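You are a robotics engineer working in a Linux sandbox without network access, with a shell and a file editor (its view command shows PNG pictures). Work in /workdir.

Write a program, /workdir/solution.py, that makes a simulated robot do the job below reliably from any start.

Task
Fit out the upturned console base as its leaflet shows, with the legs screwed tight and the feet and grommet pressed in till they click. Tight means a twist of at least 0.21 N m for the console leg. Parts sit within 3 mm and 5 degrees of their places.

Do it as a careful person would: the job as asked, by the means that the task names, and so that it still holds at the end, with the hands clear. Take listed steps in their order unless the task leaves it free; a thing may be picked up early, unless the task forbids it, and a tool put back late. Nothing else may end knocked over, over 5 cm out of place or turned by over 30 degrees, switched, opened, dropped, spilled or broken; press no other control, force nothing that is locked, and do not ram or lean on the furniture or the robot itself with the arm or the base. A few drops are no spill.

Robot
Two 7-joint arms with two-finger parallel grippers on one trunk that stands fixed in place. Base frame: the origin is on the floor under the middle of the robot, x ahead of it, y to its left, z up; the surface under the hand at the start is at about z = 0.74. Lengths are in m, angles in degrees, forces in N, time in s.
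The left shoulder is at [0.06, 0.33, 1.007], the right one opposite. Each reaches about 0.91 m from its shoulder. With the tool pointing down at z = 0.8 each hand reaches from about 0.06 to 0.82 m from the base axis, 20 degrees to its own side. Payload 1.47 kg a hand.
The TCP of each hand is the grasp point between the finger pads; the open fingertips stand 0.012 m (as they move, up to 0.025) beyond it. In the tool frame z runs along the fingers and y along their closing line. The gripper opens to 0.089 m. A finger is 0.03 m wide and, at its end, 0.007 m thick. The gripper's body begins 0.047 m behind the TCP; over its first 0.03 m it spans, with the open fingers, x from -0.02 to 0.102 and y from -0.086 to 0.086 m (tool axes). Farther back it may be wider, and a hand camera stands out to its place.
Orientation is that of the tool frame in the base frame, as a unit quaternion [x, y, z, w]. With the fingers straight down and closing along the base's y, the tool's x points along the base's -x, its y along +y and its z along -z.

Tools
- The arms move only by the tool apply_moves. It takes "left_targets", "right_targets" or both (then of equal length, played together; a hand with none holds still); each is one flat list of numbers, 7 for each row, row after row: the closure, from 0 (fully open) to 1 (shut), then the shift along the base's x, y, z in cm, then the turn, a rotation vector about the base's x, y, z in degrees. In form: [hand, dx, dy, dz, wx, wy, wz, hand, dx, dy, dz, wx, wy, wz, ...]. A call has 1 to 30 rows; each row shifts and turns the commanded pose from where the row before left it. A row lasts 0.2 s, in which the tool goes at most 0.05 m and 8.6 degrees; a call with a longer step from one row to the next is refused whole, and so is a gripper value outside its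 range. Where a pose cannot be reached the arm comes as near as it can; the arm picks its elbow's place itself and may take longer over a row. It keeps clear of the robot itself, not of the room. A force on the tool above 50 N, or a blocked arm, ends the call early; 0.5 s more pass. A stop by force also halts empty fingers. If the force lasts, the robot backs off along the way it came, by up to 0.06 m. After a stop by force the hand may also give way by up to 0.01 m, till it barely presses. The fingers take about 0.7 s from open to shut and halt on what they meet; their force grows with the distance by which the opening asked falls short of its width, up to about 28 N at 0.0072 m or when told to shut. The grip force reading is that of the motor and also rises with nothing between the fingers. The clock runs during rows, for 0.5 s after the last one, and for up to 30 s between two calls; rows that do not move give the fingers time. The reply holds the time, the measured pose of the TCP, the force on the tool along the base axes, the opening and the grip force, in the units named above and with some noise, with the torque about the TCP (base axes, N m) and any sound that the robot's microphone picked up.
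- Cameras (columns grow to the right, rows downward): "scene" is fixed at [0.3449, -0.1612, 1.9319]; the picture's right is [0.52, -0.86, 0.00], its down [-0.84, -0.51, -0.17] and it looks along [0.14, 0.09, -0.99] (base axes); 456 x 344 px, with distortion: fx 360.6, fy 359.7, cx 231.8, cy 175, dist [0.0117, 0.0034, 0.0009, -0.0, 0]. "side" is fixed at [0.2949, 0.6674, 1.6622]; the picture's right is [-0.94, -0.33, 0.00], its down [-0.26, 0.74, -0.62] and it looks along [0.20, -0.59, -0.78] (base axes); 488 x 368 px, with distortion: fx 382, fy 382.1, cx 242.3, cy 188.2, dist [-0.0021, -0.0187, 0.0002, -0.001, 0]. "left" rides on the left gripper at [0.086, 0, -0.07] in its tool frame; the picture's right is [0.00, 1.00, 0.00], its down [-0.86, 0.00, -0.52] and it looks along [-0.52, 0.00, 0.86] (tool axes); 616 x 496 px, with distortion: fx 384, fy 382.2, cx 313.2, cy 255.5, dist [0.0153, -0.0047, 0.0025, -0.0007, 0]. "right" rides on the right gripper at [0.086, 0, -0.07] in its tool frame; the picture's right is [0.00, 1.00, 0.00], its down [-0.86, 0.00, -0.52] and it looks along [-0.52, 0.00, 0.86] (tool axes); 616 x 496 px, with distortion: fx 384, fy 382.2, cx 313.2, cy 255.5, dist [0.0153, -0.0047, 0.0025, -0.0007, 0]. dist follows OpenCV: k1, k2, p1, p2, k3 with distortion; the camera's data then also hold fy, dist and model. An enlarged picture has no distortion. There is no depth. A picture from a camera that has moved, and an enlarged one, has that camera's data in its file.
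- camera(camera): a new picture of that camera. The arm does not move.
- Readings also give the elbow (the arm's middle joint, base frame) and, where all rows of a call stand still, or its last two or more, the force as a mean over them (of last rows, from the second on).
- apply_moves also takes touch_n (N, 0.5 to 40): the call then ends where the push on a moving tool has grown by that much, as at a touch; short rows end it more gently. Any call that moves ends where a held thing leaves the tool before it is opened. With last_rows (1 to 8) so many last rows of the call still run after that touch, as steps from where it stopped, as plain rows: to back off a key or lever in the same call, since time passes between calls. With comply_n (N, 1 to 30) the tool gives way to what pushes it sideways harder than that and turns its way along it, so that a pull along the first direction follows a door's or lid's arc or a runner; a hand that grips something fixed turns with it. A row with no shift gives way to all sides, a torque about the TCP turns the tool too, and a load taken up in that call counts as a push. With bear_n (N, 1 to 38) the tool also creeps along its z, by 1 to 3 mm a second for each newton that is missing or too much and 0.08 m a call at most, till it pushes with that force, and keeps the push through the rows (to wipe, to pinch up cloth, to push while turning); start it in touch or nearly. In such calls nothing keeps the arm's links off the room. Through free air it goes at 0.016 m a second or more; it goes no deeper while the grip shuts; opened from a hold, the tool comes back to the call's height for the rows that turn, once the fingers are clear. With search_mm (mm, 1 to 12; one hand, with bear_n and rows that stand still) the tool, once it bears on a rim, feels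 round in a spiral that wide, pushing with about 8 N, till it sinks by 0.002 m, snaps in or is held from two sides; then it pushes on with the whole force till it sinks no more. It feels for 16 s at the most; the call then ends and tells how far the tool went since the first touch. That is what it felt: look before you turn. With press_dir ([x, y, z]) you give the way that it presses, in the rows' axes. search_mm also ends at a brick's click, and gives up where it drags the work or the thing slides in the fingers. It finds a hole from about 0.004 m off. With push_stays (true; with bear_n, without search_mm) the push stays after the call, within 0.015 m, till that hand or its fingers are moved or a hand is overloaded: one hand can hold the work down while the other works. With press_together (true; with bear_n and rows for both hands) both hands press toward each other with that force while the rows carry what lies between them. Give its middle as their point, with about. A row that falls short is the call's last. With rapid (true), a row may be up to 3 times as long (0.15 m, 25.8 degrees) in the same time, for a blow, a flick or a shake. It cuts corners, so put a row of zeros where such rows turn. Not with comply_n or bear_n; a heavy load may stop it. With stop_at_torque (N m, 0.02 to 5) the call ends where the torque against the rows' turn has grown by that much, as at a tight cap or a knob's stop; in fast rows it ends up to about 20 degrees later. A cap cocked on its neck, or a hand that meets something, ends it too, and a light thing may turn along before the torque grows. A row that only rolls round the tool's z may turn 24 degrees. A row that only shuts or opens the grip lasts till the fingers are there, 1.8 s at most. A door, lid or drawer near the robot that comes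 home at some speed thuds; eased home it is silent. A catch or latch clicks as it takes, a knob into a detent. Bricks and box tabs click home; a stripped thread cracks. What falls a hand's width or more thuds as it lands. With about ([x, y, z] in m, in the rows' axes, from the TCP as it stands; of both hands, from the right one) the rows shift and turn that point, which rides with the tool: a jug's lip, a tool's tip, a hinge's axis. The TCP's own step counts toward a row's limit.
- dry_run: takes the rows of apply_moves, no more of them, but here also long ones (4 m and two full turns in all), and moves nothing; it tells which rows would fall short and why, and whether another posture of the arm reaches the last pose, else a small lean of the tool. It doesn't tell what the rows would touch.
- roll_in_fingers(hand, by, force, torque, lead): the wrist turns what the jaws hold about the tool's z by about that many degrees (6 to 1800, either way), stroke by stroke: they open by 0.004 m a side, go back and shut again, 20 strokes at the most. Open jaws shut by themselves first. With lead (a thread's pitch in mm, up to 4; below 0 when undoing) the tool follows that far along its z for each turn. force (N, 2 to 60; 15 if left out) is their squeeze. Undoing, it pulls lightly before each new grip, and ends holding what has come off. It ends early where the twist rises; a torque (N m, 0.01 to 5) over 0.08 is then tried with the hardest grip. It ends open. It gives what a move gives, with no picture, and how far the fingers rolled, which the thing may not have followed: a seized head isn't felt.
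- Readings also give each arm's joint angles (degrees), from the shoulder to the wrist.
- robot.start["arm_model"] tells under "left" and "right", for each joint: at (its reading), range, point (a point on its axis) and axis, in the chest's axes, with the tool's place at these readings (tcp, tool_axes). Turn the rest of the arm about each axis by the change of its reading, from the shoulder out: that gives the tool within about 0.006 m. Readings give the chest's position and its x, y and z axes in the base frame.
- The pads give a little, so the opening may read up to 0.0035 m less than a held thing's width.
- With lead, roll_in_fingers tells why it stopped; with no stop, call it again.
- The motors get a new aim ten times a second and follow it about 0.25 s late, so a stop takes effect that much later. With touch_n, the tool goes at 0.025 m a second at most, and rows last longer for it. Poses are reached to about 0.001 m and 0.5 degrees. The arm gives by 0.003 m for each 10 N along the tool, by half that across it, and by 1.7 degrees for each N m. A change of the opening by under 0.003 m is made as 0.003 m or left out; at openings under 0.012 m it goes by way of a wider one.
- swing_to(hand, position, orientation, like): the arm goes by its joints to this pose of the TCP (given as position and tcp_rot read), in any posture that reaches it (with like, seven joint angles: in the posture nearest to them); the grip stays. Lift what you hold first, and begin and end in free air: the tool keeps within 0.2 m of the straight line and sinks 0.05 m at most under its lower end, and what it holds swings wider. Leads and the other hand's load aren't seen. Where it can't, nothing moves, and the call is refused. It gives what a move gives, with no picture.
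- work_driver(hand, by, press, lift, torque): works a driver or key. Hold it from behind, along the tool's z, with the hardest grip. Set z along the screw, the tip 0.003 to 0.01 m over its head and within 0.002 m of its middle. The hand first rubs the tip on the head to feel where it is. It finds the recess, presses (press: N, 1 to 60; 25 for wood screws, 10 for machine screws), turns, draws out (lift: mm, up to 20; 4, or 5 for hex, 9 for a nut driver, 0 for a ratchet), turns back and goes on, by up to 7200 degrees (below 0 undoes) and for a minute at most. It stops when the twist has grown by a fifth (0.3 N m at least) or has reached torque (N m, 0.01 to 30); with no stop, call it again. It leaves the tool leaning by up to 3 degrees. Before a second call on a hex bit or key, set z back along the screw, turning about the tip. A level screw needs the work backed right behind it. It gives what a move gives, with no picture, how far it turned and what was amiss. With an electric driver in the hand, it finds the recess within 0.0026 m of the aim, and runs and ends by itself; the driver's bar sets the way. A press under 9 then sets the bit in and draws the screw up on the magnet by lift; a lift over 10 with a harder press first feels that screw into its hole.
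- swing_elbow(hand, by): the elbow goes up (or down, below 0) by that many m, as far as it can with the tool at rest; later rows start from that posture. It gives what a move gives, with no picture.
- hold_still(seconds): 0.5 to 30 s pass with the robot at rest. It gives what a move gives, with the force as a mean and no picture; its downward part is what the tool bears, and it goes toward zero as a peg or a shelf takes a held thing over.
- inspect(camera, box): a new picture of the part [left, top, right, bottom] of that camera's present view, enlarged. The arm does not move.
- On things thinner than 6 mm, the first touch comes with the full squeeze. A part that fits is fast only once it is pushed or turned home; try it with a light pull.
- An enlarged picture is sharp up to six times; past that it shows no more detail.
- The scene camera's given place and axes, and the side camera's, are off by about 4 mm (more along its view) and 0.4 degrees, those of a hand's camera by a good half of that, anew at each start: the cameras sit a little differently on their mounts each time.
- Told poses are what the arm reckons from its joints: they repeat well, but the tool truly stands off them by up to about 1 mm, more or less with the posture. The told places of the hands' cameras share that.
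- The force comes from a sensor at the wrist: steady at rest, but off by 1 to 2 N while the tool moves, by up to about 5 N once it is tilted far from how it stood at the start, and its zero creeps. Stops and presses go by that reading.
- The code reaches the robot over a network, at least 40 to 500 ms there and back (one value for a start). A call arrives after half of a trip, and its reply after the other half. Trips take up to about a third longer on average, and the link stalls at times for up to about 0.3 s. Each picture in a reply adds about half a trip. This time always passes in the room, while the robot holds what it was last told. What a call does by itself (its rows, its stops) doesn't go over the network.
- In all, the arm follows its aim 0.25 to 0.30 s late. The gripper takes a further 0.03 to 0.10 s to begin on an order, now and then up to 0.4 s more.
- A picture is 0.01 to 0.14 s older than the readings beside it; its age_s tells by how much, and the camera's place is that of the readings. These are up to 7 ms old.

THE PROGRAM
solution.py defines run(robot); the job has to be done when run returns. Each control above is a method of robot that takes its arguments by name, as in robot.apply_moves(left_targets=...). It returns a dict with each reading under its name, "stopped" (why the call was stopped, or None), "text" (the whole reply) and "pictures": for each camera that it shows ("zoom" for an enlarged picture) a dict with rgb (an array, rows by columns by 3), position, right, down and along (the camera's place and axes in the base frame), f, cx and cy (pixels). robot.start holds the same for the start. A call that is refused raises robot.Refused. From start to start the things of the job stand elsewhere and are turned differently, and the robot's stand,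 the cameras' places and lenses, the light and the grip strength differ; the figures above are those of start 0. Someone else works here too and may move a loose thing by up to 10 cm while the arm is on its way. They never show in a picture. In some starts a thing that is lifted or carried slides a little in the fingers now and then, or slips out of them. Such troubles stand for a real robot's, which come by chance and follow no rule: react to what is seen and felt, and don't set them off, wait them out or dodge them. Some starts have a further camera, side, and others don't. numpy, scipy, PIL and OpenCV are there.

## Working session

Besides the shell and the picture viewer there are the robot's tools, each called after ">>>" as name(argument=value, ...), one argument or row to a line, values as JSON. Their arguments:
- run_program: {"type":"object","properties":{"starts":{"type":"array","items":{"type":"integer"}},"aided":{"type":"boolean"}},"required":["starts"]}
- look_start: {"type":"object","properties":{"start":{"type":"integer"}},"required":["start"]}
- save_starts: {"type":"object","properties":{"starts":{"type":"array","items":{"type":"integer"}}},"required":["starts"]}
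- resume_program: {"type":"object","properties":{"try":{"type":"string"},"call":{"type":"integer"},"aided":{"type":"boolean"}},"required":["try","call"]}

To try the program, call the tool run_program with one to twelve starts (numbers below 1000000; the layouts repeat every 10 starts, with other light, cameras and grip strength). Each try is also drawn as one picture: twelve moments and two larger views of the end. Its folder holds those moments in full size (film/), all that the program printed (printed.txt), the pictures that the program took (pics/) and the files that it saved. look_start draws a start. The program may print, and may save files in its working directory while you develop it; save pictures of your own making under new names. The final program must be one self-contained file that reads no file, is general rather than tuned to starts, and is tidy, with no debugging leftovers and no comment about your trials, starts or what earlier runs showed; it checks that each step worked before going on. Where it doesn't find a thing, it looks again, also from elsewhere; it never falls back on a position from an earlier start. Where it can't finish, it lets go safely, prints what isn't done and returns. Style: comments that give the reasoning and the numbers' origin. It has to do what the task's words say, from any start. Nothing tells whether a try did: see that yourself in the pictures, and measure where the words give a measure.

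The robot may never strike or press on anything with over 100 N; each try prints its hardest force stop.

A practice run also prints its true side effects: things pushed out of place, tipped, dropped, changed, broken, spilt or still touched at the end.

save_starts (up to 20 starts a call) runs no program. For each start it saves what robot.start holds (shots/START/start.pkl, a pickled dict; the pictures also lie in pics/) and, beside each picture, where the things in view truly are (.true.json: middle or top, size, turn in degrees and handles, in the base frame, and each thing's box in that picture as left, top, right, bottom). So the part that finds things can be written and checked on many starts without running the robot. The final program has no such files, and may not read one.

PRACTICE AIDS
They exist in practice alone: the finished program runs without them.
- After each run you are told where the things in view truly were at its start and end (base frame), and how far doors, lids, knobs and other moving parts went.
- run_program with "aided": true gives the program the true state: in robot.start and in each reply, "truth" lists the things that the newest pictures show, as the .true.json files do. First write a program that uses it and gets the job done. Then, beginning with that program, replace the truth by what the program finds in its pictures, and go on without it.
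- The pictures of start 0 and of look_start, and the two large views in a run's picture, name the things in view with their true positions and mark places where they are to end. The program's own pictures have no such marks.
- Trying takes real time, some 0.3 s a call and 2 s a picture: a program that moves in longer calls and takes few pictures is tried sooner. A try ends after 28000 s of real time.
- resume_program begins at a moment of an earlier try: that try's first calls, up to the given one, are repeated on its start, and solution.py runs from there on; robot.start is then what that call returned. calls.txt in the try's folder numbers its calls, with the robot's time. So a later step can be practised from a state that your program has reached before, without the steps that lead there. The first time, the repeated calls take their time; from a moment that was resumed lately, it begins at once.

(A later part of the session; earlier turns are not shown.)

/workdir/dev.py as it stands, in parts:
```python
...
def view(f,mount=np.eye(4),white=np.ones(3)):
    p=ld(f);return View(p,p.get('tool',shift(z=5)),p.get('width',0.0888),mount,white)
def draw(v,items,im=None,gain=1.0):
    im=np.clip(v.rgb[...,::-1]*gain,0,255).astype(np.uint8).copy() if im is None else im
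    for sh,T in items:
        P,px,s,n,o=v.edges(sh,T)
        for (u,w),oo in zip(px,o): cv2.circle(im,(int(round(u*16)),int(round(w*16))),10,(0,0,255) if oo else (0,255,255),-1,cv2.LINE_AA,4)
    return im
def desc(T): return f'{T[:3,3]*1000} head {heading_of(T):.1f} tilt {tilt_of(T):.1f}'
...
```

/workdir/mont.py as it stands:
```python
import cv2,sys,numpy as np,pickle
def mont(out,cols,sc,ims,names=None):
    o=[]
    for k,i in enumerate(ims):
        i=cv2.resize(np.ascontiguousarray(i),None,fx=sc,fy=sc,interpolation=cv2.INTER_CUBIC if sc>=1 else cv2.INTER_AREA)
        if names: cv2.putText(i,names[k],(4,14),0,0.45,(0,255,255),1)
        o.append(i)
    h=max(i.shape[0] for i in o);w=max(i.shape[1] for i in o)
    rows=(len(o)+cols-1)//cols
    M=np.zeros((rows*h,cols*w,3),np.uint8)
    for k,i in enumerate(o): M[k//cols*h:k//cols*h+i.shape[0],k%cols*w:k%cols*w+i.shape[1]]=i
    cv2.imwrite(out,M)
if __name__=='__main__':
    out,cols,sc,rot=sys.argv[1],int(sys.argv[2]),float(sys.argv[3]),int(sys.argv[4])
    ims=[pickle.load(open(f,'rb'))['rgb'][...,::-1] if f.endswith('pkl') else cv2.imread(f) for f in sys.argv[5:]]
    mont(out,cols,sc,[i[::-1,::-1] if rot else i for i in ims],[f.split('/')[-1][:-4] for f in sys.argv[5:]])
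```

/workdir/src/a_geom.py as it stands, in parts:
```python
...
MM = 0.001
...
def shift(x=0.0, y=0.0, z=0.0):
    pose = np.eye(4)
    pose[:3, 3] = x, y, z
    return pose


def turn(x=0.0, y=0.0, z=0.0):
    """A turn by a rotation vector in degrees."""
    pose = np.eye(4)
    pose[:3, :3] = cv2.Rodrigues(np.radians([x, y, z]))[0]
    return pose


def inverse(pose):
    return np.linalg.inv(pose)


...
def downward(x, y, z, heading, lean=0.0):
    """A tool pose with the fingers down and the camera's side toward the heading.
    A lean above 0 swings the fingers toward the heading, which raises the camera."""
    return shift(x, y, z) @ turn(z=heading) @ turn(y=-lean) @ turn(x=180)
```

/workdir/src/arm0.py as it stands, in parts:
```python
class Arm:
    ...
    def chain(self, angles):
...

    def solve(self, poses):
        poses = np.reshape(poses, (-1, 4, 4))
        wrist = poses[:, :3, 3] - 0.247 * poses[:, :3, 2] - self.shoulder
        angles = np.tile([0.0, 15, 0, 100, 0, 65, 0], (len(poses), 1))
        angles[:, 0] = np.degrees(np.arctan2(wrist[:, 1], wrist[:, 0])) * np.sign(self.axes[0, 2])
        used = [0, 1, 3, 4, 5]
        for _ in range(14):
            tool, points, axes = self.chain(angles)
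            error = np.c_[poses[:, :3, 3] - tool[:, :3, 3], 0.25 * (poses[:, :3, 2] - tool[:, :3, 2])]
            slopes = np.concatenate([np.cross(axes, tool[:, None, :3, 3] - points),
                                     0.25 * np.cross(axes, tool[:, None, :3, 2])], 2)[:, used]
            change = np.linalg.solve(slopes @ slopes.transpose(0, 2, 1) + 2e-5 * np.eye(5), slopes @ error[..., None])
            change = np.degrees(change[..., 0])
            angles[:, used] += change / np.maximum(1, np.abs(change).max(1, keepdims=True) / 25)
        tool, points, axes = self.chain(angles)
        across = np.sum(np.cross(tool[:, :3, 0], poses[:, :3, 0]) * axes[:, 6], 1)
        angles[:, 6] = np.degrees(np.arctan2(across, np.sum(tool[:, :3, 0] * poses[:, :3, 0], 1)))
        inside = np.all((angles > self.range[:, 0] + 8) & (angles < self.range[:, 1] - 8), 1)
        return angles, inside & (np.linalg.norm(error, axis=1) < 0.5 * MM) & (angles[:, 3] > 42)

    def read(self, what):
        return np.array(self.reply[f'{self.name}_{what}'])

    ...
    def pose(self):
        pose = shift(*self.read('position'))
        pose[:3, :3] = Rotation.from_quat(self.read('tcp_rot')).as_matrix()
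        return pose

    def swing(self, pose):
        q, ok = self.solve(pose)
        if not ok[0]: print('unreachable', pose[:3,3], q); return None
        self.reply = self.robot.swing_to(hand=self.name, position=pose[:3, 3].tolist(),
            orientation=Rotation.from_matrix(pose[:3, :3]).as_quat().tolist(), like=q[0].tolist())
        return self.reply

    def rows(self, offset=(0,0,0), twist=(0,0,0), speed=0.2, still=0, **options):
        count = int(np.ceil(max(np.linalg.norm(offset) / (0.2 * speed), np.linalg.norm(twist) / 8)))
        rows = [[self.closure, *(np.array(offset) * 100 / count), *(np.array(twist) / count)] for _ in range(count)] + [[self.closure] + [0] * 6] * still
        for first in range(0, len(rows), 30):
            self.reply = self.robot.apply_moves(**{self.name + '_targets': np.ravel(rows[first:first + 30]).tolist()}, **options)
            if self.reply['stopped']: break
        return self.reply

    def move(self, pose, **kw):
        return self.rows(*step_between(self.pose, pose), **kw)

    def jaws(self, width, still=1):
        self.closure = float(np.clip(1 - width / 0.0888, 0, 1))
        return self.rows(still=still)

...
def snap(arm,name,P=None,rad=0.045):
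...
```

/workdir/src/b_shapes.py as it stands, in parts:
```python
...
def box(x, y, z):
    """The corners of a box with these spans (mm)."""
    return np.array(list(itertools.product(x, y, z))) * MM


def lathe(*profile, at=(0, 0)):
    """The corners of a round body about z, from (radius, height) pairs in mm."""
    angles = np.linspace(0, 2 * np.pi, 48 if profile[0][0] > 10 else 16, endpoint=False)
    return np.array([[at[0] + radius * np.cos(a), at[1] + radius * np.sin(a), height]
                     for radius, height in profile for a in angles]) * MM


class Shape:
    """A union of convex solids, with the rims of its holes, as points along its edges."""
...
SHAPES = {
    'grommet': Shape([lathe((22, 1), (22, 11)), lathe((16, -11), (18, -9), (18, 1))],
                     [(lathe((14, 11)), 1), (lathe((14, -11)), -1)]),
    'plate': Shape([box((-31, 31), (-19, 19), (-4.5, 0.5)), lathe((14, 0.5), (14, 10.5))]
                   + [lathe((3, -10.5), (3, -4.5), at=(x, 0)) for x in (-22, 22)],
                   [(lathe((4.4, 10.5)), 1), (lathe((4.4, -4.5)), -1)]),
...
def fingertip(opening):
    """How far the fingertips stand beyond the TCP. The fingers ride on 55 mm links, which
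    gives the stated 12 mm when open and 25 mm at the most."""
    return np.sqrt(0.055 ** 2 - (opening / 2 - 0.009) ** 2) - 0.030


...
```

>>> resume_program(
  try="007_start5",
  call=15,
  aided=true,
)

```text
start 5: the program ran to its end; ended at 51 s after 25 calls; force stops 0; side effects: none; picture: runs/009_start5/film.png
truly, at the start (base frame, m): leg plate middle [0.418, -0.073, 0.751], turned 98.0 degrees; leg plate middle [0.324, -0.187, 0.751], turned 146.0 degrees; leg plate middle [0.346, 0.216, 0.751], turned 98.0 degrees; leg plate middle [0.456, -0.214, 0.751], turned 94.0 degrees; plinth board middle [0.62, 0.416, 0.775], turned 180.0 degrees; plinth board middle [0.62, -0.456, 0.775], turned 0.0 degrees; console leg middle [0.763, 0.255, 0.756], turned -110.0 degrees; glide foot middle [0.587, 0.21, 0.753], turned -90.0 degrees; console leg middle [0.567, -0.313, 0.768], turned -156.0 degrees; glide foot middle [0.397, 0.014, 0.751], turned -70.0 degrees; console leg middle [0.781, 0.144, 0.756], turned 90.0 degrees; glide foot middle [0.417, 0.267, 0.751], turned -66.0 degrees; console leg middle [0.833, -0.299, 0.756], turned 138.0 degrees; glide foot middle [0.814, -0.409, 0.751], turned -154.0 degrees; cable grommet middle [0.731, -0.15, 0.751], turned -66.0 degrees; console base middle [0.585, -0.02, 0.773], turned -90.0 degrees
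truly, at the end (base frame, m): leg plate middle [0.418, -0.073, 0.751], turned 98.0 degrees; leg plate middle [0.324, -0.187, 0.751], turned 146.0 degrees; leg plate middle [0.346, 0.216, 0.751], turned 98.0 degrees; leg plate middle [0.456, -0.214, 0.751], turned 94.0 degrees; plinth board middle [0.62, 0.416, 0.775], turned 180.0 degrees; plinth board middle [0.62, -0.456, 0.775], turned 0.0 degrees; console leg middle [0.763, 0.255, 0.756], turned -110.0 degrees; glide foot middle [0.587, 0.21, 0.753], turned -90.0 degrees; console leg middle [0.567, -0.313, 0.768], turned -156.0 degrees; glide foot middle [0.397, 0.014, 0.751], turned -70.0 degrees; console leg middle [0.781, 0.144, 0.756], turned 90.0 degrees; glide foot middle [0.417, 0.267, 0.751], turned -66.0 degrees; console leg middle [0.833, -0.299, 0.756], turned 138.0 degrees; glide foot middle [0.814, -0.409, 0.751], turned -154.0 degrees; cable grommet middle [0.585, -0.02, 0.768], turned -66.0 degrees; console base middle [0.585, -0.02, 0.773], turned -90.0 degrees
.003, 0.0, 0.002]
left_force: [-0.2, 0.0, 0.1]
left_mean force: [-0.12, 0.34, 0.1]
left_ft_torque: [0.0, -0.02, 0.0]
left_grip_width: 0.0888
left_finger_force: 0.0
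left_joint angles: [-0.4, -27.1, 0.2, 129.0, 0.3, 78.2, -0.5]
left_elbow: [-0.0271, 0.3288, 1.2918]
right_position: [0.5848, -0.0205, 0.7949]
right_tcp_rot: [1.0, 0.001, 0.001, 0.0]
right_force: [-0.5, -0.1, 1.4]
right_mean force: [-0.31, 0.01, 0.41]
right_ft_torque: [-0.05, 0.0, -0.01]
right_grip_width: 0.0407
right_finger_force: 27.8
right_joint angles: [29.8, 38.1, 0.9, 92.3, -0.8, 49.4, 31.0]
right_elbow: [0.2518, -0.219, 1.205]
right joints allow a turn about the tool's z of: [170.0, -230.0]
chest position: [0.0, -0.0001, 1.007]
chest axes: [[1.0, 0.0, 0.0], [0.0, 1.0, 0.0], [0.0, 0.0, 1.0]]
   TRUTH {'centre': [0.586, -0.02, 0.769], 'yaw': -66.0, 'tilt': 0, 'foot_top_z': [0.758, 0.78]}
pull t 26.8 [ 0.5852 -0.0201  0.8002] F [-0.3  0.1  0. ] T [-0.02 -0.01 -0.01] w 0.0407 27.8 []
   TRUTH {'centre': [0.586, -0.02, 0.774], 'yaw': -66.0, 'tilt': 0, 'foot_top_z': [0.763, 0.785]}
bear t 29.2 [ 0.585  -0.0199  0.795 ] F [-1.8 -1.1  3.8] T [-0.03  0.02 -0.02] w 0.0407 28.0 []
   TRUTH {'centre': [0.586, -0.02, 0.769], 'yaw': -66.0, 'tilt': 0, 'foot_top_z': [0.758, 0.78]}
   TRUTH {'centre': [0.586, -0.02, 0.769], 'yaw': -67.0, 'tilt': 0, 'foot_top_z': [0.758, 0.78]}
touch t 36.4 [ 0.5856 -0.0199  0.8065] F [ 0.  -0.1  0.8] T [ 0.02 -0.01  0.01] w 0.0288 0.0 ["stopped in row 11 (right hand): the force on the tool changed by as much as was asked; the commanded pose now lies on the row's line, as far along as the tool got"]
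bear5 t 38.6 [ 0.5858 -0.0197  0.8064] F [-1.8 -1.   5. ] T [-0.02  0.04  0.  ] w 0.0288 0.3 []
   TRUTH {'centre': [0.586, -0.02, 0.769], 'yaw': -66.0, 'tilt': 0, 'foot_top_z': [0.758, 0.78]}
bear10 t 41.1 [ 0.5858 -0.0196  0.8062] F [-4.2 -2.  11.1] T [-0.07  0.14 -0.02] w 0.0292 1.1 []
   TRUTH {'centre': [0.586, -0.02, 0.769], 'yaw': -66.0, 'tilt': 0, 'foot_top_z': [0.758, 0.78]}
bear20 t 44.2 [ 0.5861 -0.0172  0.805 ] F [-7.3 -1.9 19.8] T [-0.14  0.29  0.06] w 0.0248 1.0 ['heard: snap']
   TRUTH {'centre': [0.586, -0.02, 0.768], 'yaw': -67.0, 'tilt': 0, 'foot_top_z': [0.757, 0.779]}
bear30 t 46.7 [ 0.5861 -0.0165  0.8046] F [-11.7  -3.5  30.4] T [-0.27  0.39 -0.14] w 0.0271 4.0 []
   TRUTH {'centre': [0.586, -0.02, 0.768], 'yaw': -66.0, 'tilt': 0, 'foot_top_z': [0.757, 0.779]}
   TRUTH {'centre': [0.585, -0.02, 0.768], 'yaw': -66.0, 'tilt': 0, 'foot_top_z': [0.757, 0.779]}
```

```bash
cd /workdir; ls runs/003_start0/*.pkl | tr '\n' ' '; python3 mont.py v/a.png 3 0.8 0 runs/009_start5/gz.pkl $(ls runs/003_start0/*side*z.pkl | head -8)
```

```text
runs/003_start0/cal_left0.pkl runs/003_start0/cal_left0z.pkl runs/003_start0/cal_left1.pkl runs/003_start0/cal_left1z.pkl runs/003_start0/cal_left2.pkl runs/003_start0/cal_left2z.pkl runs/003_start0/cal_left3.pkl runs/003_start0/cal_left3z.pkl runs/003_start0/cal_left4.pkl runs/003_start0/cal_left4z.pkl runs/003_start0/cal_left5.pkl runs/003_start0/cal_left5z.pkl runs/003_start0/cal_left6.pkl runs/003_start0/cal_left6z.pkl runs/003_start0/cal_left7.pkl runs/003_start0/cal_left7z.pkl runs/003_start0/cal_left8.pkl runs/003_start0/cal_left8z.pkl runs/003_start0/cal_right0.pkl runs/003_start0/cal_right0z.pkl runs/003_start0/cal_right1.pkl runs/003_start0/cal_right1z.pkl runs/003_start0/cal_right2.pkl runs/003_start0/cal_right2z.pkl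 runs/003_start0/cal_right3.pkl runs/003_start0/cal_right3z.pkl runs/003_start0/cal_right4.pkl runs/003_start0/cal_right4z.pkl runs/003_start0/cal_right5.pkl runs/003_start0/cal_right5z.pkl runs/003_start0/cal_right6.pkl runs/003_start0/cal_right6z.pkl runs/003_start0/cal_right7.pkl runs/003_start0/cal_right7z.pkl runs/003_start0/cal_right8.pkl runs/003_start0/cal_right8z.pkl runs/003_start0/held_foot.pkl runs/003_start0/held_footz.pkl runs/003_start0/held_grommet.pkl runs/003_start0/held_grommetz.pkl runs/003_start0/held_leg.pkl runs/003_start0/held_legz.pkl runs/003_start0/held_plate.pkl runs/003_start0/held_platez.pkl runs/003_start0/in_grommet.pkl runs/003_start0/in_grommetz.pkl runs/003_start0/leaf.pkl runs/003_start0/leafz0.pkl runs/003_start0/leafz1.pkl runs/003_start0/leafz2.pkl runs/003_start0/leafz3.pkl runs/003_start0/pre_foot.pkl runs/003_start0/pre_footz.pkl runs/003_start0/pre_grommet.pkl runs/003_start0/pre_grommetz.pkl runs/003_start0/pre_leg.pkl runs/003_start0/pre_legz.pkl runs/003_start0/pre_plate.pkl runs/003_start0/pre_platez.pkl runs/003_start0/side2_foot.pkl runs/003_start0/side2_footz.pkl runs/003_start0/side2_grommet.pkl runs/003_start0/side2_grommetz.pkl runs/003_start0/side2_leg.pkl runs/003_start0/side2_legz.pkl runs/003_start0/side2_plate.pkl runs/003_start0/side2_platez.pkl runs/003_start0/side3_foot.pkl runs/003_start0/side3_footz.pkl runs/003_start0/side3_leg.pkl runs/003_start0/side3_legz.pkl runs/003_start0/side3_plate.pkl runs/003_start0/side3_platez.pkl runs/003_start0/side_foot.pkl runs/003_start0/side_footz.pkl runs/003_start0/side_grommet.pkl runs/003_start0/side_grommetz.pkl runs/003_start0/side_leg.pkl runs/003_start0/side_legz.pkl runs/003_start0/side_plate.pkl runs/003_start0/side_platez.pkl 
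```

View /workdir/v/a.png

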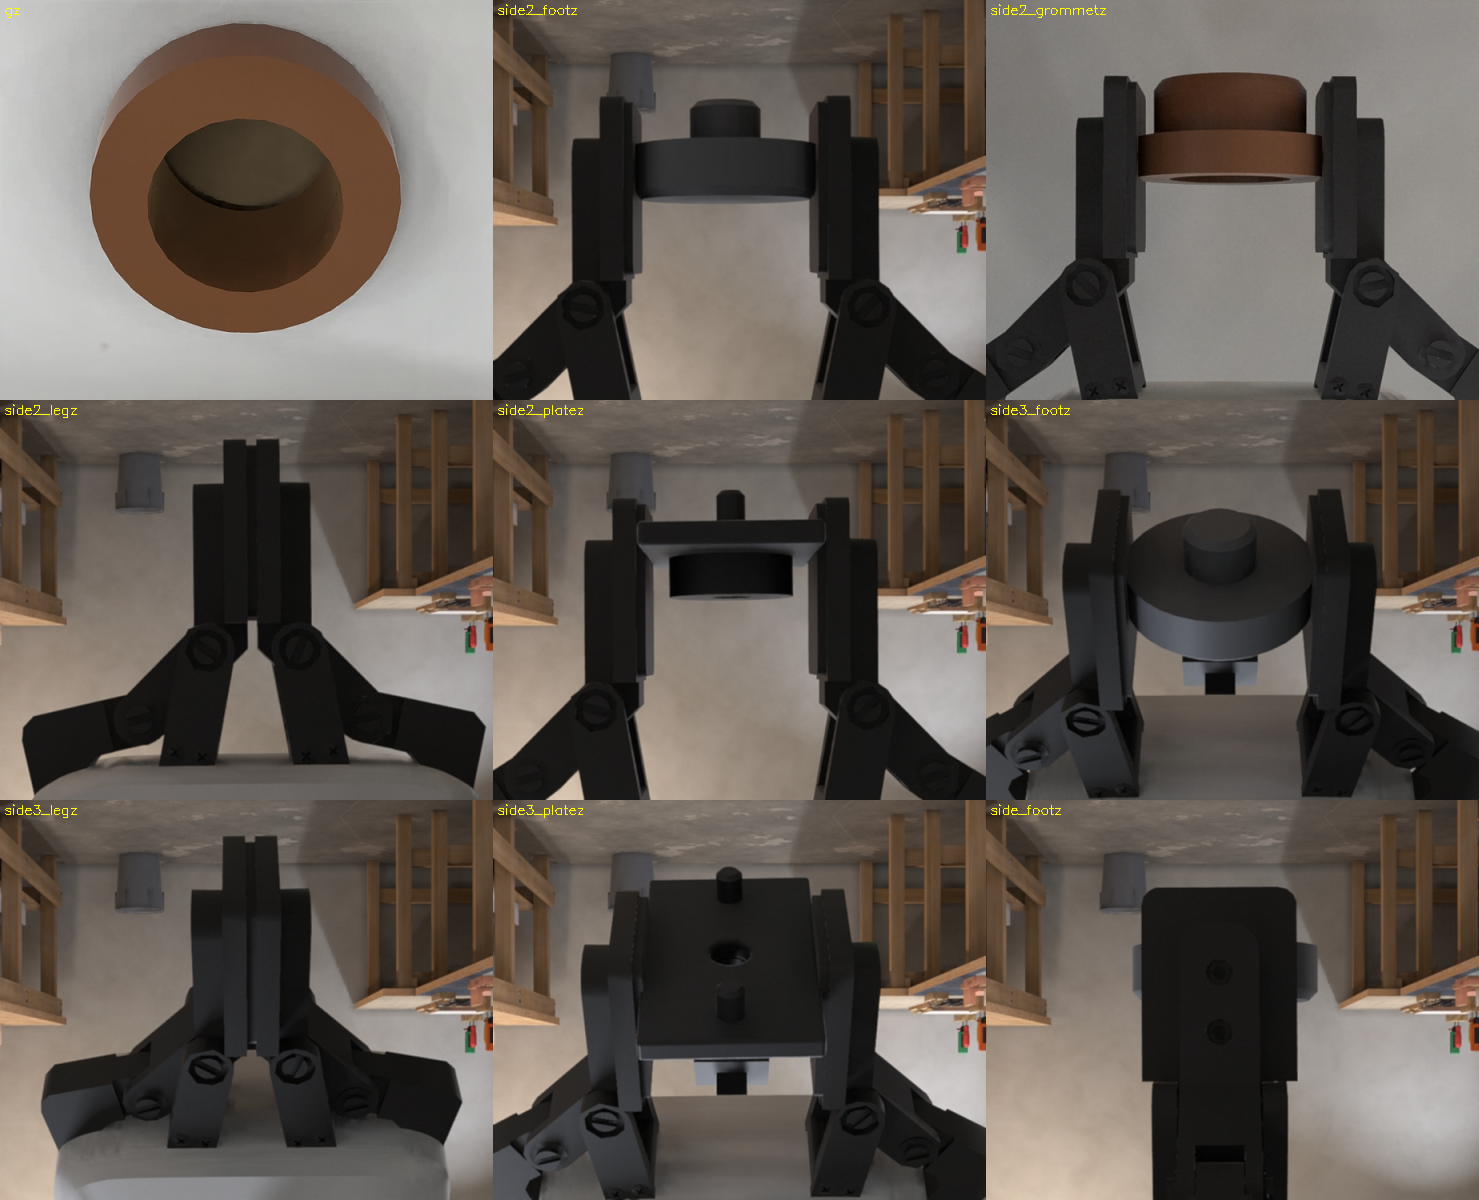

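```bash
cd /workdir; cat > t5.py <<'E'
def run(robot):
    L=Arm(robot,'left');R=Arm(robot,'right')
    L.swing(downward(0.40,0.33,1.05,0));R.swing(downward(0.40,-0.33,1.05,0))
    for A,s in((L,1),(R,-1)):
        A.swing(downward(0.53,-0.02,0.83,0));o=[]
        for w in (0,0.012,0.02,0.028,0.036,0.044,0.055,0.07,0.0888):
            A.jaws(w);A.move(downward(0.53,-0.02,0.775+fingertip(w),0));A.rows([0,0,-0.01],speed=0.008,touch_n=3);A.rows(still=4,bear_n=2)
            ww=float(A.read('grip_width'));o.append((ww*1000,(A.read('position')[2]-0.77-fingertip(ww))*1000));A.rows([0,0,0.02])
        print(A.name,np.round(np.transpose(o),1));A.jaws(0);o=[]
        for x,y,h in((0.51,-0.13,0),(0.66,-0.10,0),(0.66,0.06,0),(0.51,0.09,0),(0.585,0.04,90),(0.585,0.04,-90)):
            A.rows([0,0,0.04])
            if A.swing(downward(x,y,0.835,h)) is None: continue
            A.rows([0,0,-0.035]);A.rows([0,0,-0.01],speed=0.008,touch_n=3);o.append((A.read('position')[2]-0.77-fingertip(0))*1000)
        print(np.round(o,1));A.rows([0,0,0.1]);A.swing(downward(0.40,s*0.33,1.05,0))
E
cat src/a_geom.py src/b_shapes.py src/arm0.py t5.py > solution.py; ls runs/005_start11/*.pkl | tr '\n' ' '
```

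```text
runs/005_start11/arm0_left.pkl runs/005_start11/arm0_scene.pkl runs/005_start11/arm0_side.pkl runs/005_start11/arm1_left.pkl runs/005_start11/arm1_scene.pkl runs/005_start11/arm1_side.pkl runs/005_start11/arm2_left.pkl runs/005_start11/arm2_scene.pkl runs/005_start11/arm2_side.pkl runs/005_start11/arm3_left.pkl runs/005_start11/arm3_scene.pkl runs/005_start11/arm3_side.pkl runs/005_start11/cal_left0.pkl runs/005_start11/cal_left1.pkl runs/005_start11/cal_left2.pkl runs/005_start11/cal_left3.pkl runs/005_start11/cal_left4.pkl runs/005_start11/cal_left5.pkl runs/005_start11/fing00.pkl runs/005_start11/fing12.pkl runs/005_start11/fing20.pkl runs/005_start11/fing30.pkl runs/005_start11/fing40.pkl runs/005_start11/fing50.pkl runs/005_start11/fing60.pkl runs/005_start11/fing70.pkl runs/005_start11/fing80.pkl runs/005_start11/pl0.pkl runs/005_start11/pl0z.pkl runs/005_start11/pl1.pkl runs/005_start11/pl1z.pkl runs/005_start11/pl2.pkl runs/005_start11/pl2z.pkl runs/005_start11/pl3.pkl runs/005_start11/pl3z.pkl runs/005_start11/pl4.pkl runs/005_start11/pl4z.pkl runs/005_start11/pl5.pkl runs/005_start11/pl5z.pkl runs/005_start11/plheld.pkl runs/005_start11/plheld2.pkl runs/005_start11/plside.pkl 
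```

>>> run_program(
  starts=[5],
  aided=true,
)

```text
start 5: the program ran to its end; ended at 201 s after 142 calls; force stops 0; side effects: none; picture: runs/010_start5/film.png
truly, at the start (base frame, m): leg plate middle [0.418, -0.073, 0.751], turned 98.0 degrees; leg plate middle [0.324, -0.187, 0.751], turned 146.0 degrees; leg plate middle [0.346, 0.216, 0.751], turned 98.0 degrees; leg plate middle [0.456, -0.214, 0.751], turned 94.0 degrees; plinth board middle [0.62, 0.416, 0.775], turned 180.0 degrees; plinth board middle [0.62, -0.456, 0.775], turned 0.0 degrees; console leg middle [0.763, 0.255, 0.756], turned -110.0 degrees; glide foot middle [0.587, 0.21, 0.753], turned -90.0 degrees; console leg middle [0.567, -0.313, 0.768], turned -156.0 degrees; glide foot middle [0.397, 0.014, 0.751], turned -70.0 degrees; console leg middle [0.781, 0.144, 0.756], turned 90.0 degrees; glide foot middle [0.417, 0.267, 0.751], turned -66.0 degrees; console leg middle [0.833, -0.299, 0.756], turned 138.0 degrees; glide foot middle [0.814, -0.409, 0.751], turned -154.0 degrees; cable grommet middle [0.731, -0.15, 0.751], turned -66.0 degrees; console base middle [0.585, -0.02, 0.773], turned -90.0 degrees
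truly, at the end (base frame, m): leg plate middle [0.418, -0.073, 0.751], turned 98.0 degrees; leg plate middle [0.324, -0.187, 0.751], turned 146.0 degrees; leg plate middle [0.346, 0.216, 0.751], turned 98.0 degrees; leg plate middle [0.456, -0.214, 0.751], turned 94.0 degrees; plinth board middle [0.62, 0.416, 0.775], turned 180.0 degrees; plinth board middle [0.62, -0.456, 0.775], turned 0.0 degrees; console leg middle [0.763, 0.255, 0.756], turned -110.0 degrees; glide foot middle [0.587, 0.21, 0.753], turned -90.0 degrees; console leg middle [0.567, -0.313, 0.768], turned -156.0 degrees; glide foot middle [0.397, 0.014, 0.751], turned -70.0 degrees; console leg middle [0.781, 0.144, 0.756], turned 90.0 degrees; glide foot middle [0.417, 0.267, 0.751], turned -66.0 degrees; console leg middle [0.833, -0.299, 0.756], turned 138.0 degrees; glide foot middle [0.814, -0.409, 0.751], turned -154.0 degrees; cable grommet middle [0.731, -0.15, 0.751], turned -66.0 degrees
left [[ 0.  12.  20.  28.1 36.1 43.9 55.2 70.4 88.8]
 [-0.3 -0.1  0.1  0.   0.  -0.1  0.1 -0.1 -0.1]]
unreachable [ 0.66  -0.1    0.835] [[35.6181 84.337   0.      2.6909 -0.0013 92.702  35.6363]]
[-0.1 -0.2 -0.2 -0.3 -0.1]
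right [[ 0.  12.  20.  28.1 36.1 43.9 55.2 69.9 88.8]
 [ 0.8  1.2  1.   1.   1.4  1.1  1.1  1.1  1. ]]
unreachable [0.66  0.06  0.835] [[33.042  65.6397  0.     36.8291 -0.0007 77.5296 33.0237]]
[1.  1.  1.1 1.  1.2]
```

```bash
cd /workdir; cat > c3.py <<'E'
from dev import *
m=np.load('runs/005_start11/mount_left.npy');print(m)
names=['pl0z','pl1z','pl2z','pl3z','pl4z','pl5z','pl0','pl2','pl4']
vs=[view(f'runs/005_start11/{n}.pkl',m) for n in names]
T=shift(0.62,0.316+0.026,0.775)@turn(z=180)
board=Shape([box((-135,135),(-6,6),(-31,31))])
T,s=fit(board,T,vs);print(desc(T),s)
best=[]
for ro in(20,20.5,21,21.5):
  for ri in (16.5,17,17.5):
    for h in (4,5,6):
        ring=Shape([lathe((ro,-h),(ro,h))],[(lathe((ri,h)),1)])
        o=[]
        for x in(-95,95):
            P,s=fit(ring,T@shift(x*MM,37*MM,0),vs,give=(10,10,10,.1,.1,.1),reaches=(4,3,2,1.3,.8,.5,.3));o.append((s,(inverse(T)@P)[:3,3]*1000))
        best.append((o[0][0]+o[1][0],ro,ri,h,o))
for b in sorted(best,key=lambda b:-b[0])[:6]: print(b)
mont('v/a.png',3,1,[draw(v,[(SHAPES['plinth'],T)]) for v in vs],names)
E
python3 c3.py
```

```text
[[ 1.  0.  0.  0.]
 [-0.  1.  0. -0.]
 [-0. -0.  1.  0.]
 [ 0.  0.  0.  1.]]
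[618.83 342.45 773.19] head -179.9 tilt 0.7 0.7118858756115108
(np.float64(1.3741542382485965), 20.5, 16.5, 5, [(np.float64(0.6626772313854841), array([-94.61,  37.43,  -2.96])), (np.float64(0.7114770068631124), array([95.08, 37.39, -3.08]))])
(np.float64(1.2871483984594199), 20.5, 17, 5, [(np.float64(0.6086052820796568), array([-94.7 ,  37.34,  -3.03])), (np.float64(0.6785431163797632), array([95.07, 37.37, -3.09]))])
(np.float64(1.2505299396378229), 20, 16.5, 5, [(np.float64(0.6353862344987858), array([-94.43,  37.68,  -2.96])), (np.float64(0.615143705139037), array([95.06, 37.8 , -3.01]))])
(np.float64(1.173923198681444), 20.5, 16.5, 4, [(np.float64(0.5569468164341611), array([-94.54,  37.57,  -2.04])), (np.float64(0.616976382247283), array([95.08, 37.43, -2.1 ]))])
(np.float64(1.1647459140382121), 20, 17, 5, [(np.float64(0.5799016015668013), array([-94.35,  37.83,  -2.95])), (np.float64(0.5848443124714108), array([94.98, 37.78, -3.1 ]))])
(np.float64(1.1147027530064717), 21, 16.5, 5, [(np.float64(0.5455587378184731), array([-94.87,  36.83,  -3.15])), (np.float64(0.5691440151879986), array([95.13, 36.9 , -3.06]))])
```

View /workdir/v/a.png

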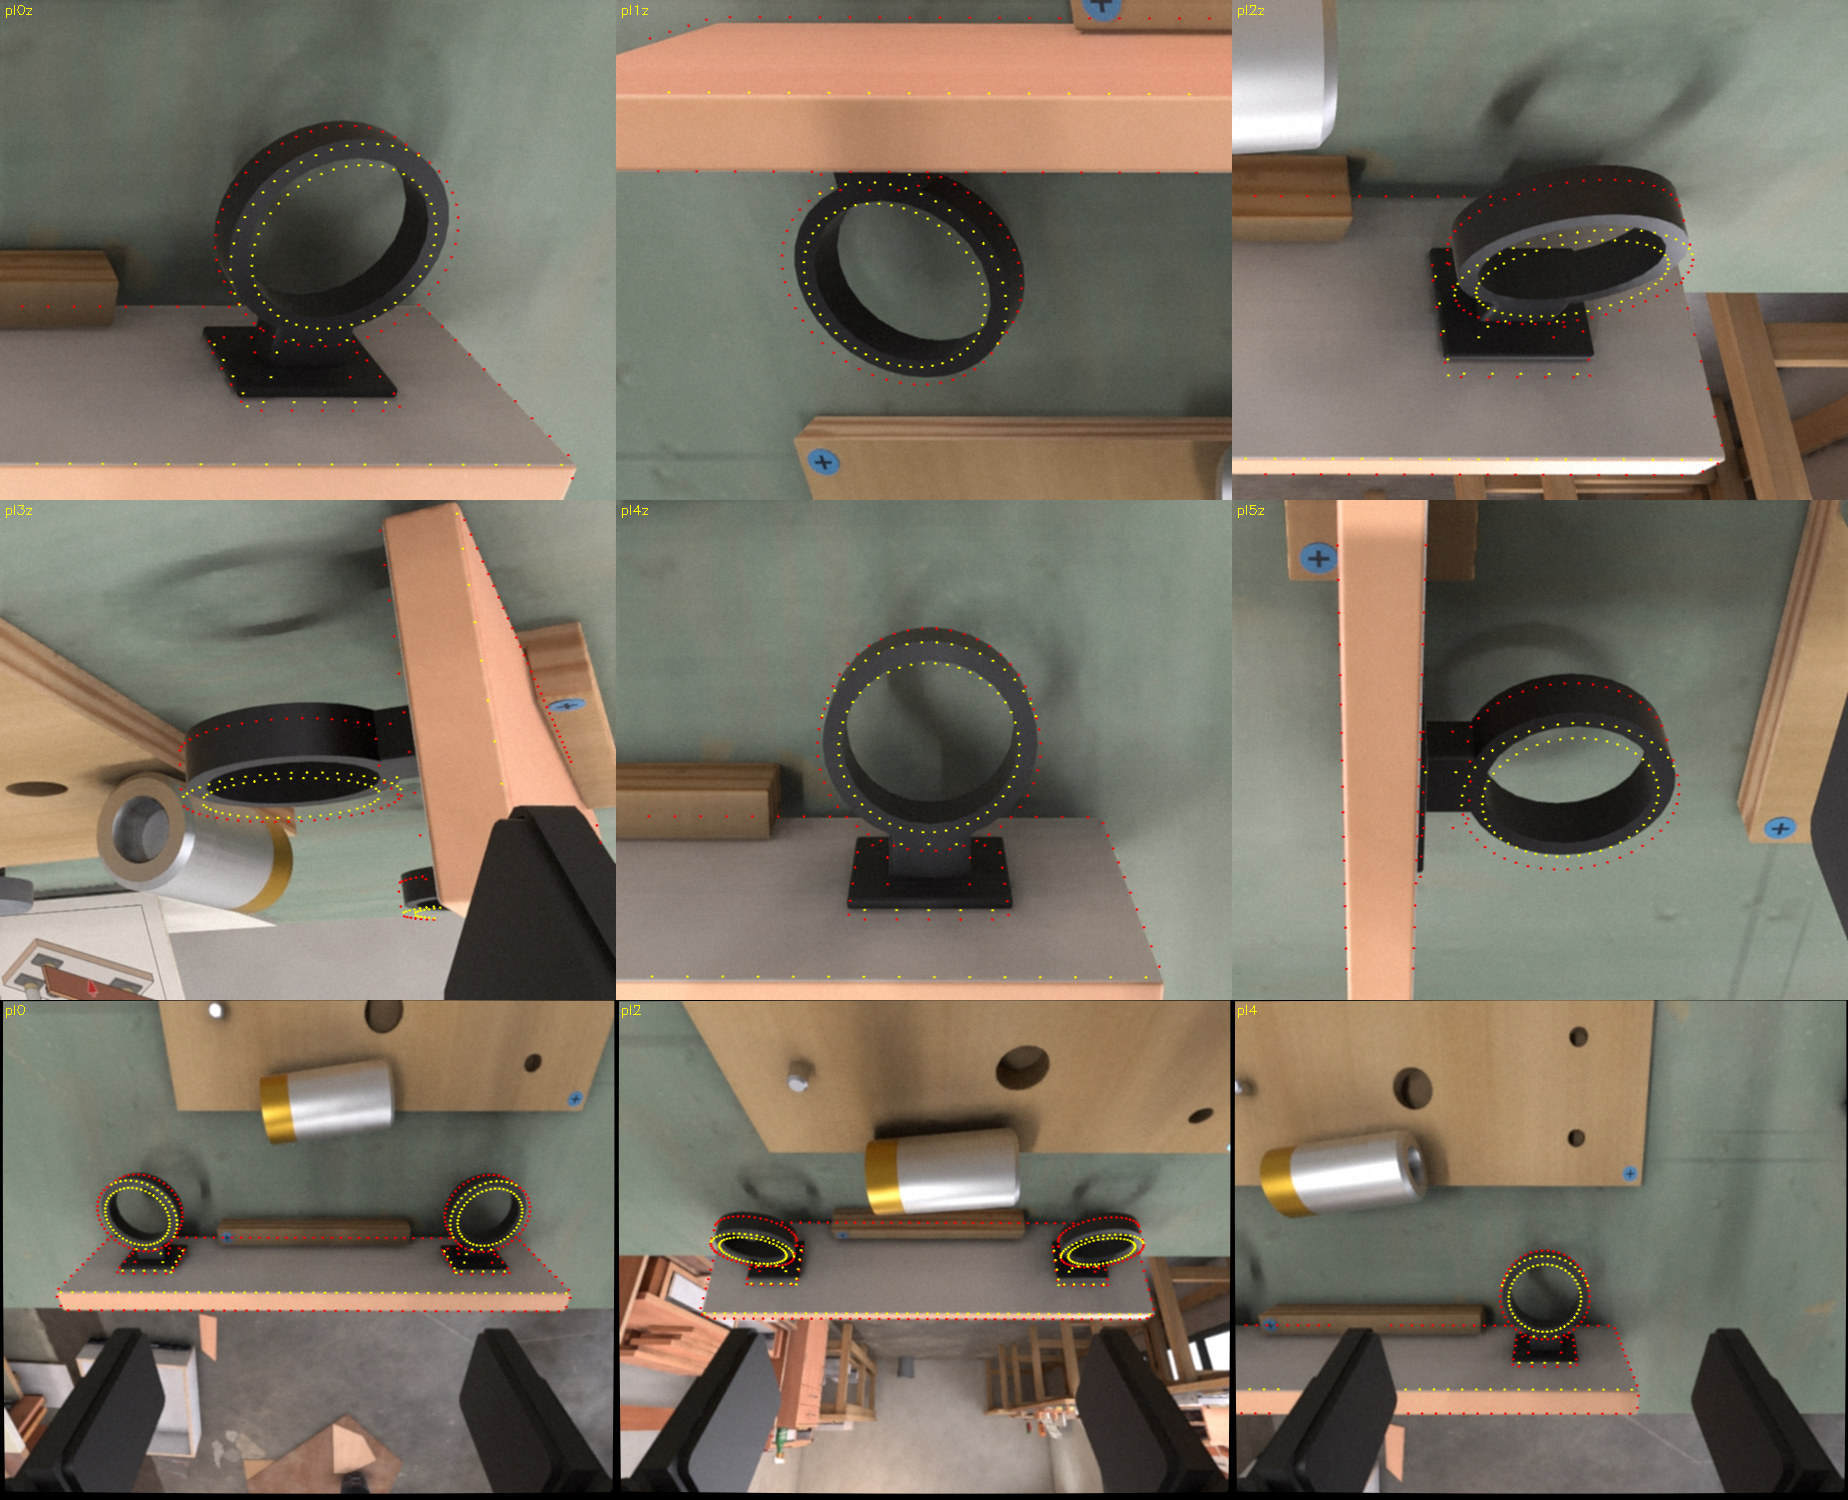

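```bash
cd /workdir; sed -i 's/def solve(self, poses):/def solve(self, poses, j3=0):/; s/\[0.0, 15, 0, 100, 0, 65, 0\]/[0.0, 15, j3, 100, 0, 65, 0]/; s/\* np.sign(self.axes\[0, 2\])$/* np.sign(self.axes[0, 2]) - j3/; s/def swing(self, pose):/def swing(self, pose, j3=0):/; s/q, ok = self.solve(pose)$/q, ok = self.solve(pose, j3)/' src/arm0.py
cat > t6.py <<'E'
def run(robot):
    L=Arm(robot,'left');R=Arm(robot,'right');A=R
    def sw(A,T,j3=0):
        try: r=A.swing(T,j3)
        except robot.Refused as e: print('refused',e);return
        if r and r['stopped']: print(T[:3,3],r['stopped'])
    def sh(tag,A=R): print(tag,A.reply['t'],A.read('position'),A.read('force'),A.read('joint angles'),(A.reply['stopped'] or '')[:90],[l[:150] for l in A.reply['text'].split('\n') if not l.startswith(('t:','left_','right_','chest','left joints','right joints','stopped'))])
    sw(L,downward(0.40,0.33,1.05,0));sw(R,downward(0.45,-0.30,1.05,0))
    A.jaws(0);sw(A,downward(0.45,-0.50,0.95,-90,60));A.rows([0,-0.05,0],speed=0.015,touch_n=3);sh('tip')
    A.rows([0,0.12,0]);A.jaws(0.022)
    for j3 in (0,-45):
        sw(A,downward(0.60,-0.42,0.87,0),j3);sh('at');A.rows([0,-0.1,0],speed=0.015,touch_n=3);sh('wall');A.rows([0,0.08,0]);sh('back')
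    A.rows([0,0,0.1]);A.rows([0,0,-0.1],still=10);sh('updown')
    # hand-over, crossed fingers
    L.jaws(0.042);R.jaws(0.06)
    sw(R,downward(0.45,-0.30,1.05,0));sw(L,downward(0.42,0.02,0.98,-90,90));sh('L',L)
    sw(R,downward(0.42,-0.1,0.98,90,90)@turn(z=90));sh('R');R.rows([0,0.085,0],speed=0.02,touch_n=3);sh('in');R.jaws(0.042);sh('shut');snap(R,'h0');R.rows([0,-0.1,0])
    L.jaws(0.032);R.jaws(0.05)
    sw(L,downward(0.42,0.0,0.9,-90,45));sh('L',L)
    T=L.pose@shift(0.05,0,0.012)@turn(y=-90)
    for spin in (0,180):
        sw(R,T@turn(z=spin)@shift(z=-0.08));sh('R');R.move(T@turn(z=spin),speed=0.02,touch_n=3);print(T[:3,3]);sh('in');snap(R,f'h{spin+1}');R.move(T@turn(z=spin)@shift(z=-0.15))
E
cat src/a_geom.py src/b_shapes.py src/arm0.py t6.py > solution.py; python3 - <<'E'
import solution as S,pickle,numpy as np
class R: start=pickle.load(open('shots/0/start.pkl','rb'))
for n,s in(('right',-1),('left',1)):
  A=S.Arm(R,n);print(A.range.T)
  for j3 in(0,45,-45):
    q,ok=A.solve(S.downward(0.6,s*0.482,0.82,0),j3);T,p,a=A.chain(q);print(n,j3,q.round(),ok,p[0,3],p[0,4],a[0,5],a[0,3])
E
```

```text
[[-175. -116. -175.   -3. -175.  -95. -175.]
 [ 175.  118.  175.  181.  175.  178.  175.]]
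right 0 [[-16.  27.   0. 106.   0.  47. -16.]] [ True] [ 0.2346 -0.3792  1.2432] [ 0.5268 -0.4614  1.0667] [0.2708 0.9626 0.0001] [0.2708 0.9626 0.    ]
right 45 [[-54.  36.  45. 104. -32.  53.   5.]] [ True] [ 0.209  -0.4745  1.2206] [ 0.5243 -0.4884  1.0667] [-0.0851  0.9964  0.0001] [0.2441 0.8739 0.4204]
right -45 [[ 23.  36. -45. 104.  32.  53. -36.]] [ True] [ 0.2624 -0.2846  1.2207] [ 0.5388 -0.437   1.0667] [0.5921 0.8059 0.0001] [ 0.2474  0.873  -0.4203]
[[-175. -116. -175.   -3. -175.  -95. -175.]
 [ 175.  118.  175.  181.  175.  178.  175.]]
left 0 [[-16.  27.   0. 106.   0.  47. -16.]] [ True] [0.2345 0.3791 1.2432] [0.5268 0.4614 1.0669] [-0.2712  0.9625 -0.    ] [-0.2712  0.9625 -0.0001]
left 45 [[-54.  36.  45. 104. -32.  53.   5.]] [ True] [0.2089 0.4742 1.2207] [0.5242 0.4884 1.0669] [ 0.0845  0.9964 -0.    ] [-0.2444  0.8738 -0.4203]
left -45 [[ 23.  36. -45. 104.  32.  53. -36.]] [ True] [0.2623 0.2845 1.2207] [0.5387 0.437  1.0669] [-0.5922  0.8058 -0.    ] [-0.2477  0.873   0.4201]
```

>>> run_program(
  starts=[5],
  aided=true,
)

```text
start 5: the program ran to its end; ended at 84 s after 35 calls; force stops 0; side effects: none; picture: runs/011_start5/film.png
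truly, at the start (base frame, m): leg plate middle [0.418, -0.073, 0.751], turned 98.0 degrees; leg plate middle [0.324, -0.187, 0.751], turned 146.0 degrees; leg plate middle [0.346, 0.216, 0.751], turned 98.0 degrees; leg plate middle [0.456, -0.214, 0.751], turned 94.0 degrees; plinth board middle [0.62, 0.416, 0.775], turned 180.0 degrees; plinth board middle [0.62, -0.456, 0.775], turned 0.0 degrees; console leg middle [0.763, 0.255, 0.756], turned -110.0 degrees; glide foot middle [0.587, 0.21, 0.753], turned -90.0 degrees; console leg middle [0.567, -0.313, 0.768], turned -156.0 degrees; glide foot middle [0.397, 0.014, 0.751], turned -70.0 degrees; console leg middle [0.781, 0.144, 0.756], turned 90.0 degrees; glide foot middle [0.417, 0.267, 0.751], turned -66.0 degrees; console leg middle [0.833, -0.299, 0.756], turned 138.0 degrees; glide foot middle [0.814, -0.409, 0.751], turned -154.0 degrees; cable grommet middle [0.731, -0.15, 0.751], turned -66.0 degrees; console base middle [0.585, -0.02, 0.773], turned -90.0 degrees
truly, at the end (base frame, m): leg plate middle [0.418, -0.073, 0.751], turned 98.0 degrees; leg plate middle [0.324, -0.187, 0.751], turned 146.0 degrees; leg plate middle [0.346, 0.216, 0.751], turned 98.0 degrees; leg plate middle [0.456, -0.214, 0.751], turned 94.0 degrees; plinth board middle [0.62, 0.416, 0.775], turned 180.0 degrees; plinth board middle [0.62, -0.456, 0.775], turned 0.0 degrees; console leg middle [0.763, 0.255, 0.756], turned -110.0 degrees; glide foot middle [0.587, 0.21, 0.753], turned -90.0 degrees; console leg middle [0.567, -0.313, 0.768], turned -156.0 degrees; glide foot middle [0.397, 0.014, 0.751], turned -70.0 degrees; console leg middle [0.781, 0.144, 0.756], turned 90.0 degrees; glide foot middle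 [0.417, 0.267, 0.751], turned -66.0 degrees; console leg middle [0.833, -0.299, 0.756], turned 138.0 degrees; glide foot middle [0.814, -0.409, 0.751], turned -154.0 degrees; cable grommet middle [0.731, -0.15, 0.751], turned -66.0 degrees; console base middle [0.585, -0.02, 0.773], turned -90.0 degrees
tip 14.9 [ 0.45   -0.5219  0.95  ] [-0.8  0.   0.6] [ -5.1  -3.4   4.5 138.1 -67.5  68.9 130.2] stopped in row 9 (right hand): the force on the tool changed by as much as was asked; the  []
at 20.9 [ 0.6006 -0.4201  0.87  ] [-0.2 -0.2  0.3] [ -9.8  20.7   0.5 106.6  -0.6  52.6  -8.8]  []
wall 26.7 [ 0.6004 -0.4882  0.8701] [-0.2  0.9  0. ] [-14.9  23.3  -1.5 102.7   0.2  53.9 -16.1] stopped in row 26 (right hand): the force on the tool changed by as much as was asked; the []
back 27.8 [ 0.5992 -0.4089  0.8699] [-0.1 -0.5  0.3] [ -9.   20.    0.8 107.7  -0.4  52.1  -8. ]  []
at 29.5 [ 0.5997 -0.4201  0.8702] [0.  0.1 0. ] [ 28.3  26.9 -43.1 106.1  22.2  55.6 -24.5]  []
wall 35.2 [ 0.6003 -0.4876  0.8701] [-0.1  0.8  0.1] [ 19.6  29.9 -42.1 101.9  23.3  57.3 -31.6] stopped in row 26 (right hand): the force on the tool changed by as much as was asked; the []
back 36.5 [ 0.6003 -0.4072  0.8701] [0.  0.  0.1] [ 28.1  25.9 -41.1 106.6  20.6  55.1 -22.1]  []
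updown 41.0 [ 0.5997 -0.4078  0.8702] [0.1 0.  0.2] [ 28.   25.8 -41.  106.6  20.6  55.1 -22.2]  []
L 49.0 [0.4198 0.0203 0.9799] [ 1.2 -0.7  1.1] [  11.2    5.1    0.   142.8   99.5   83.9 -148.5]  []
R 51.5 [ 0.4203 -0.1001  0.9806] [ 0.6 -0.4  0.7] [ -0.8   4.6  -2.3 143.7  87.4  92.  -58.3]  []
in 56.6 [ 0.4197 -0.0144  0.9802] [ 0.7 -0.4  0.7] [  6.9   5.6   5.3 142.3  99.9  83.5 -58.6]  []
shut 57.7 [ 0.4197 -0.0145  0.9802] [ 0.8 -0.4  0.6] [  6.9   5.6   5.2 142.3  99.9  83.5 -58.6]  []
L 63.0 [ 0.4199 -0.      0.9005] [ 0.1 -0.2  0.7] [  22.6    0.3    8.9  137.5   71.8   39.4 -115.9]  []
R 66.3 [ 0.4202 -0.1002  0.9843] [0.4 0.  0.2] [ 11.3 -16.1   2.6 140.2  54.9  57.7  72.2]  []
[ 0.4199 -0.0438  0.9275]
in 71.2 [ 0.4194 -0.0432  0.9271] [0.6 0.  0.3] [ 16.5  -6.9   8.1 140.5  65.2  45.9  66.8]  []
R 77.3 [ 0.4198 -0.1001  0.984 ] [0.6 0.  0.3] [  16.3  -16.1   -2.   140.3   53.8   56.9 -107.2]  []
[ 0.4199 -0.0438  0.9275]
in 81.9 [ 0.4197 -0.0441  0.9282] [0.7 0.1 0.2] [  21.5   -6.8    3.   140.4   64.4   45.8 -112.7]  []
```

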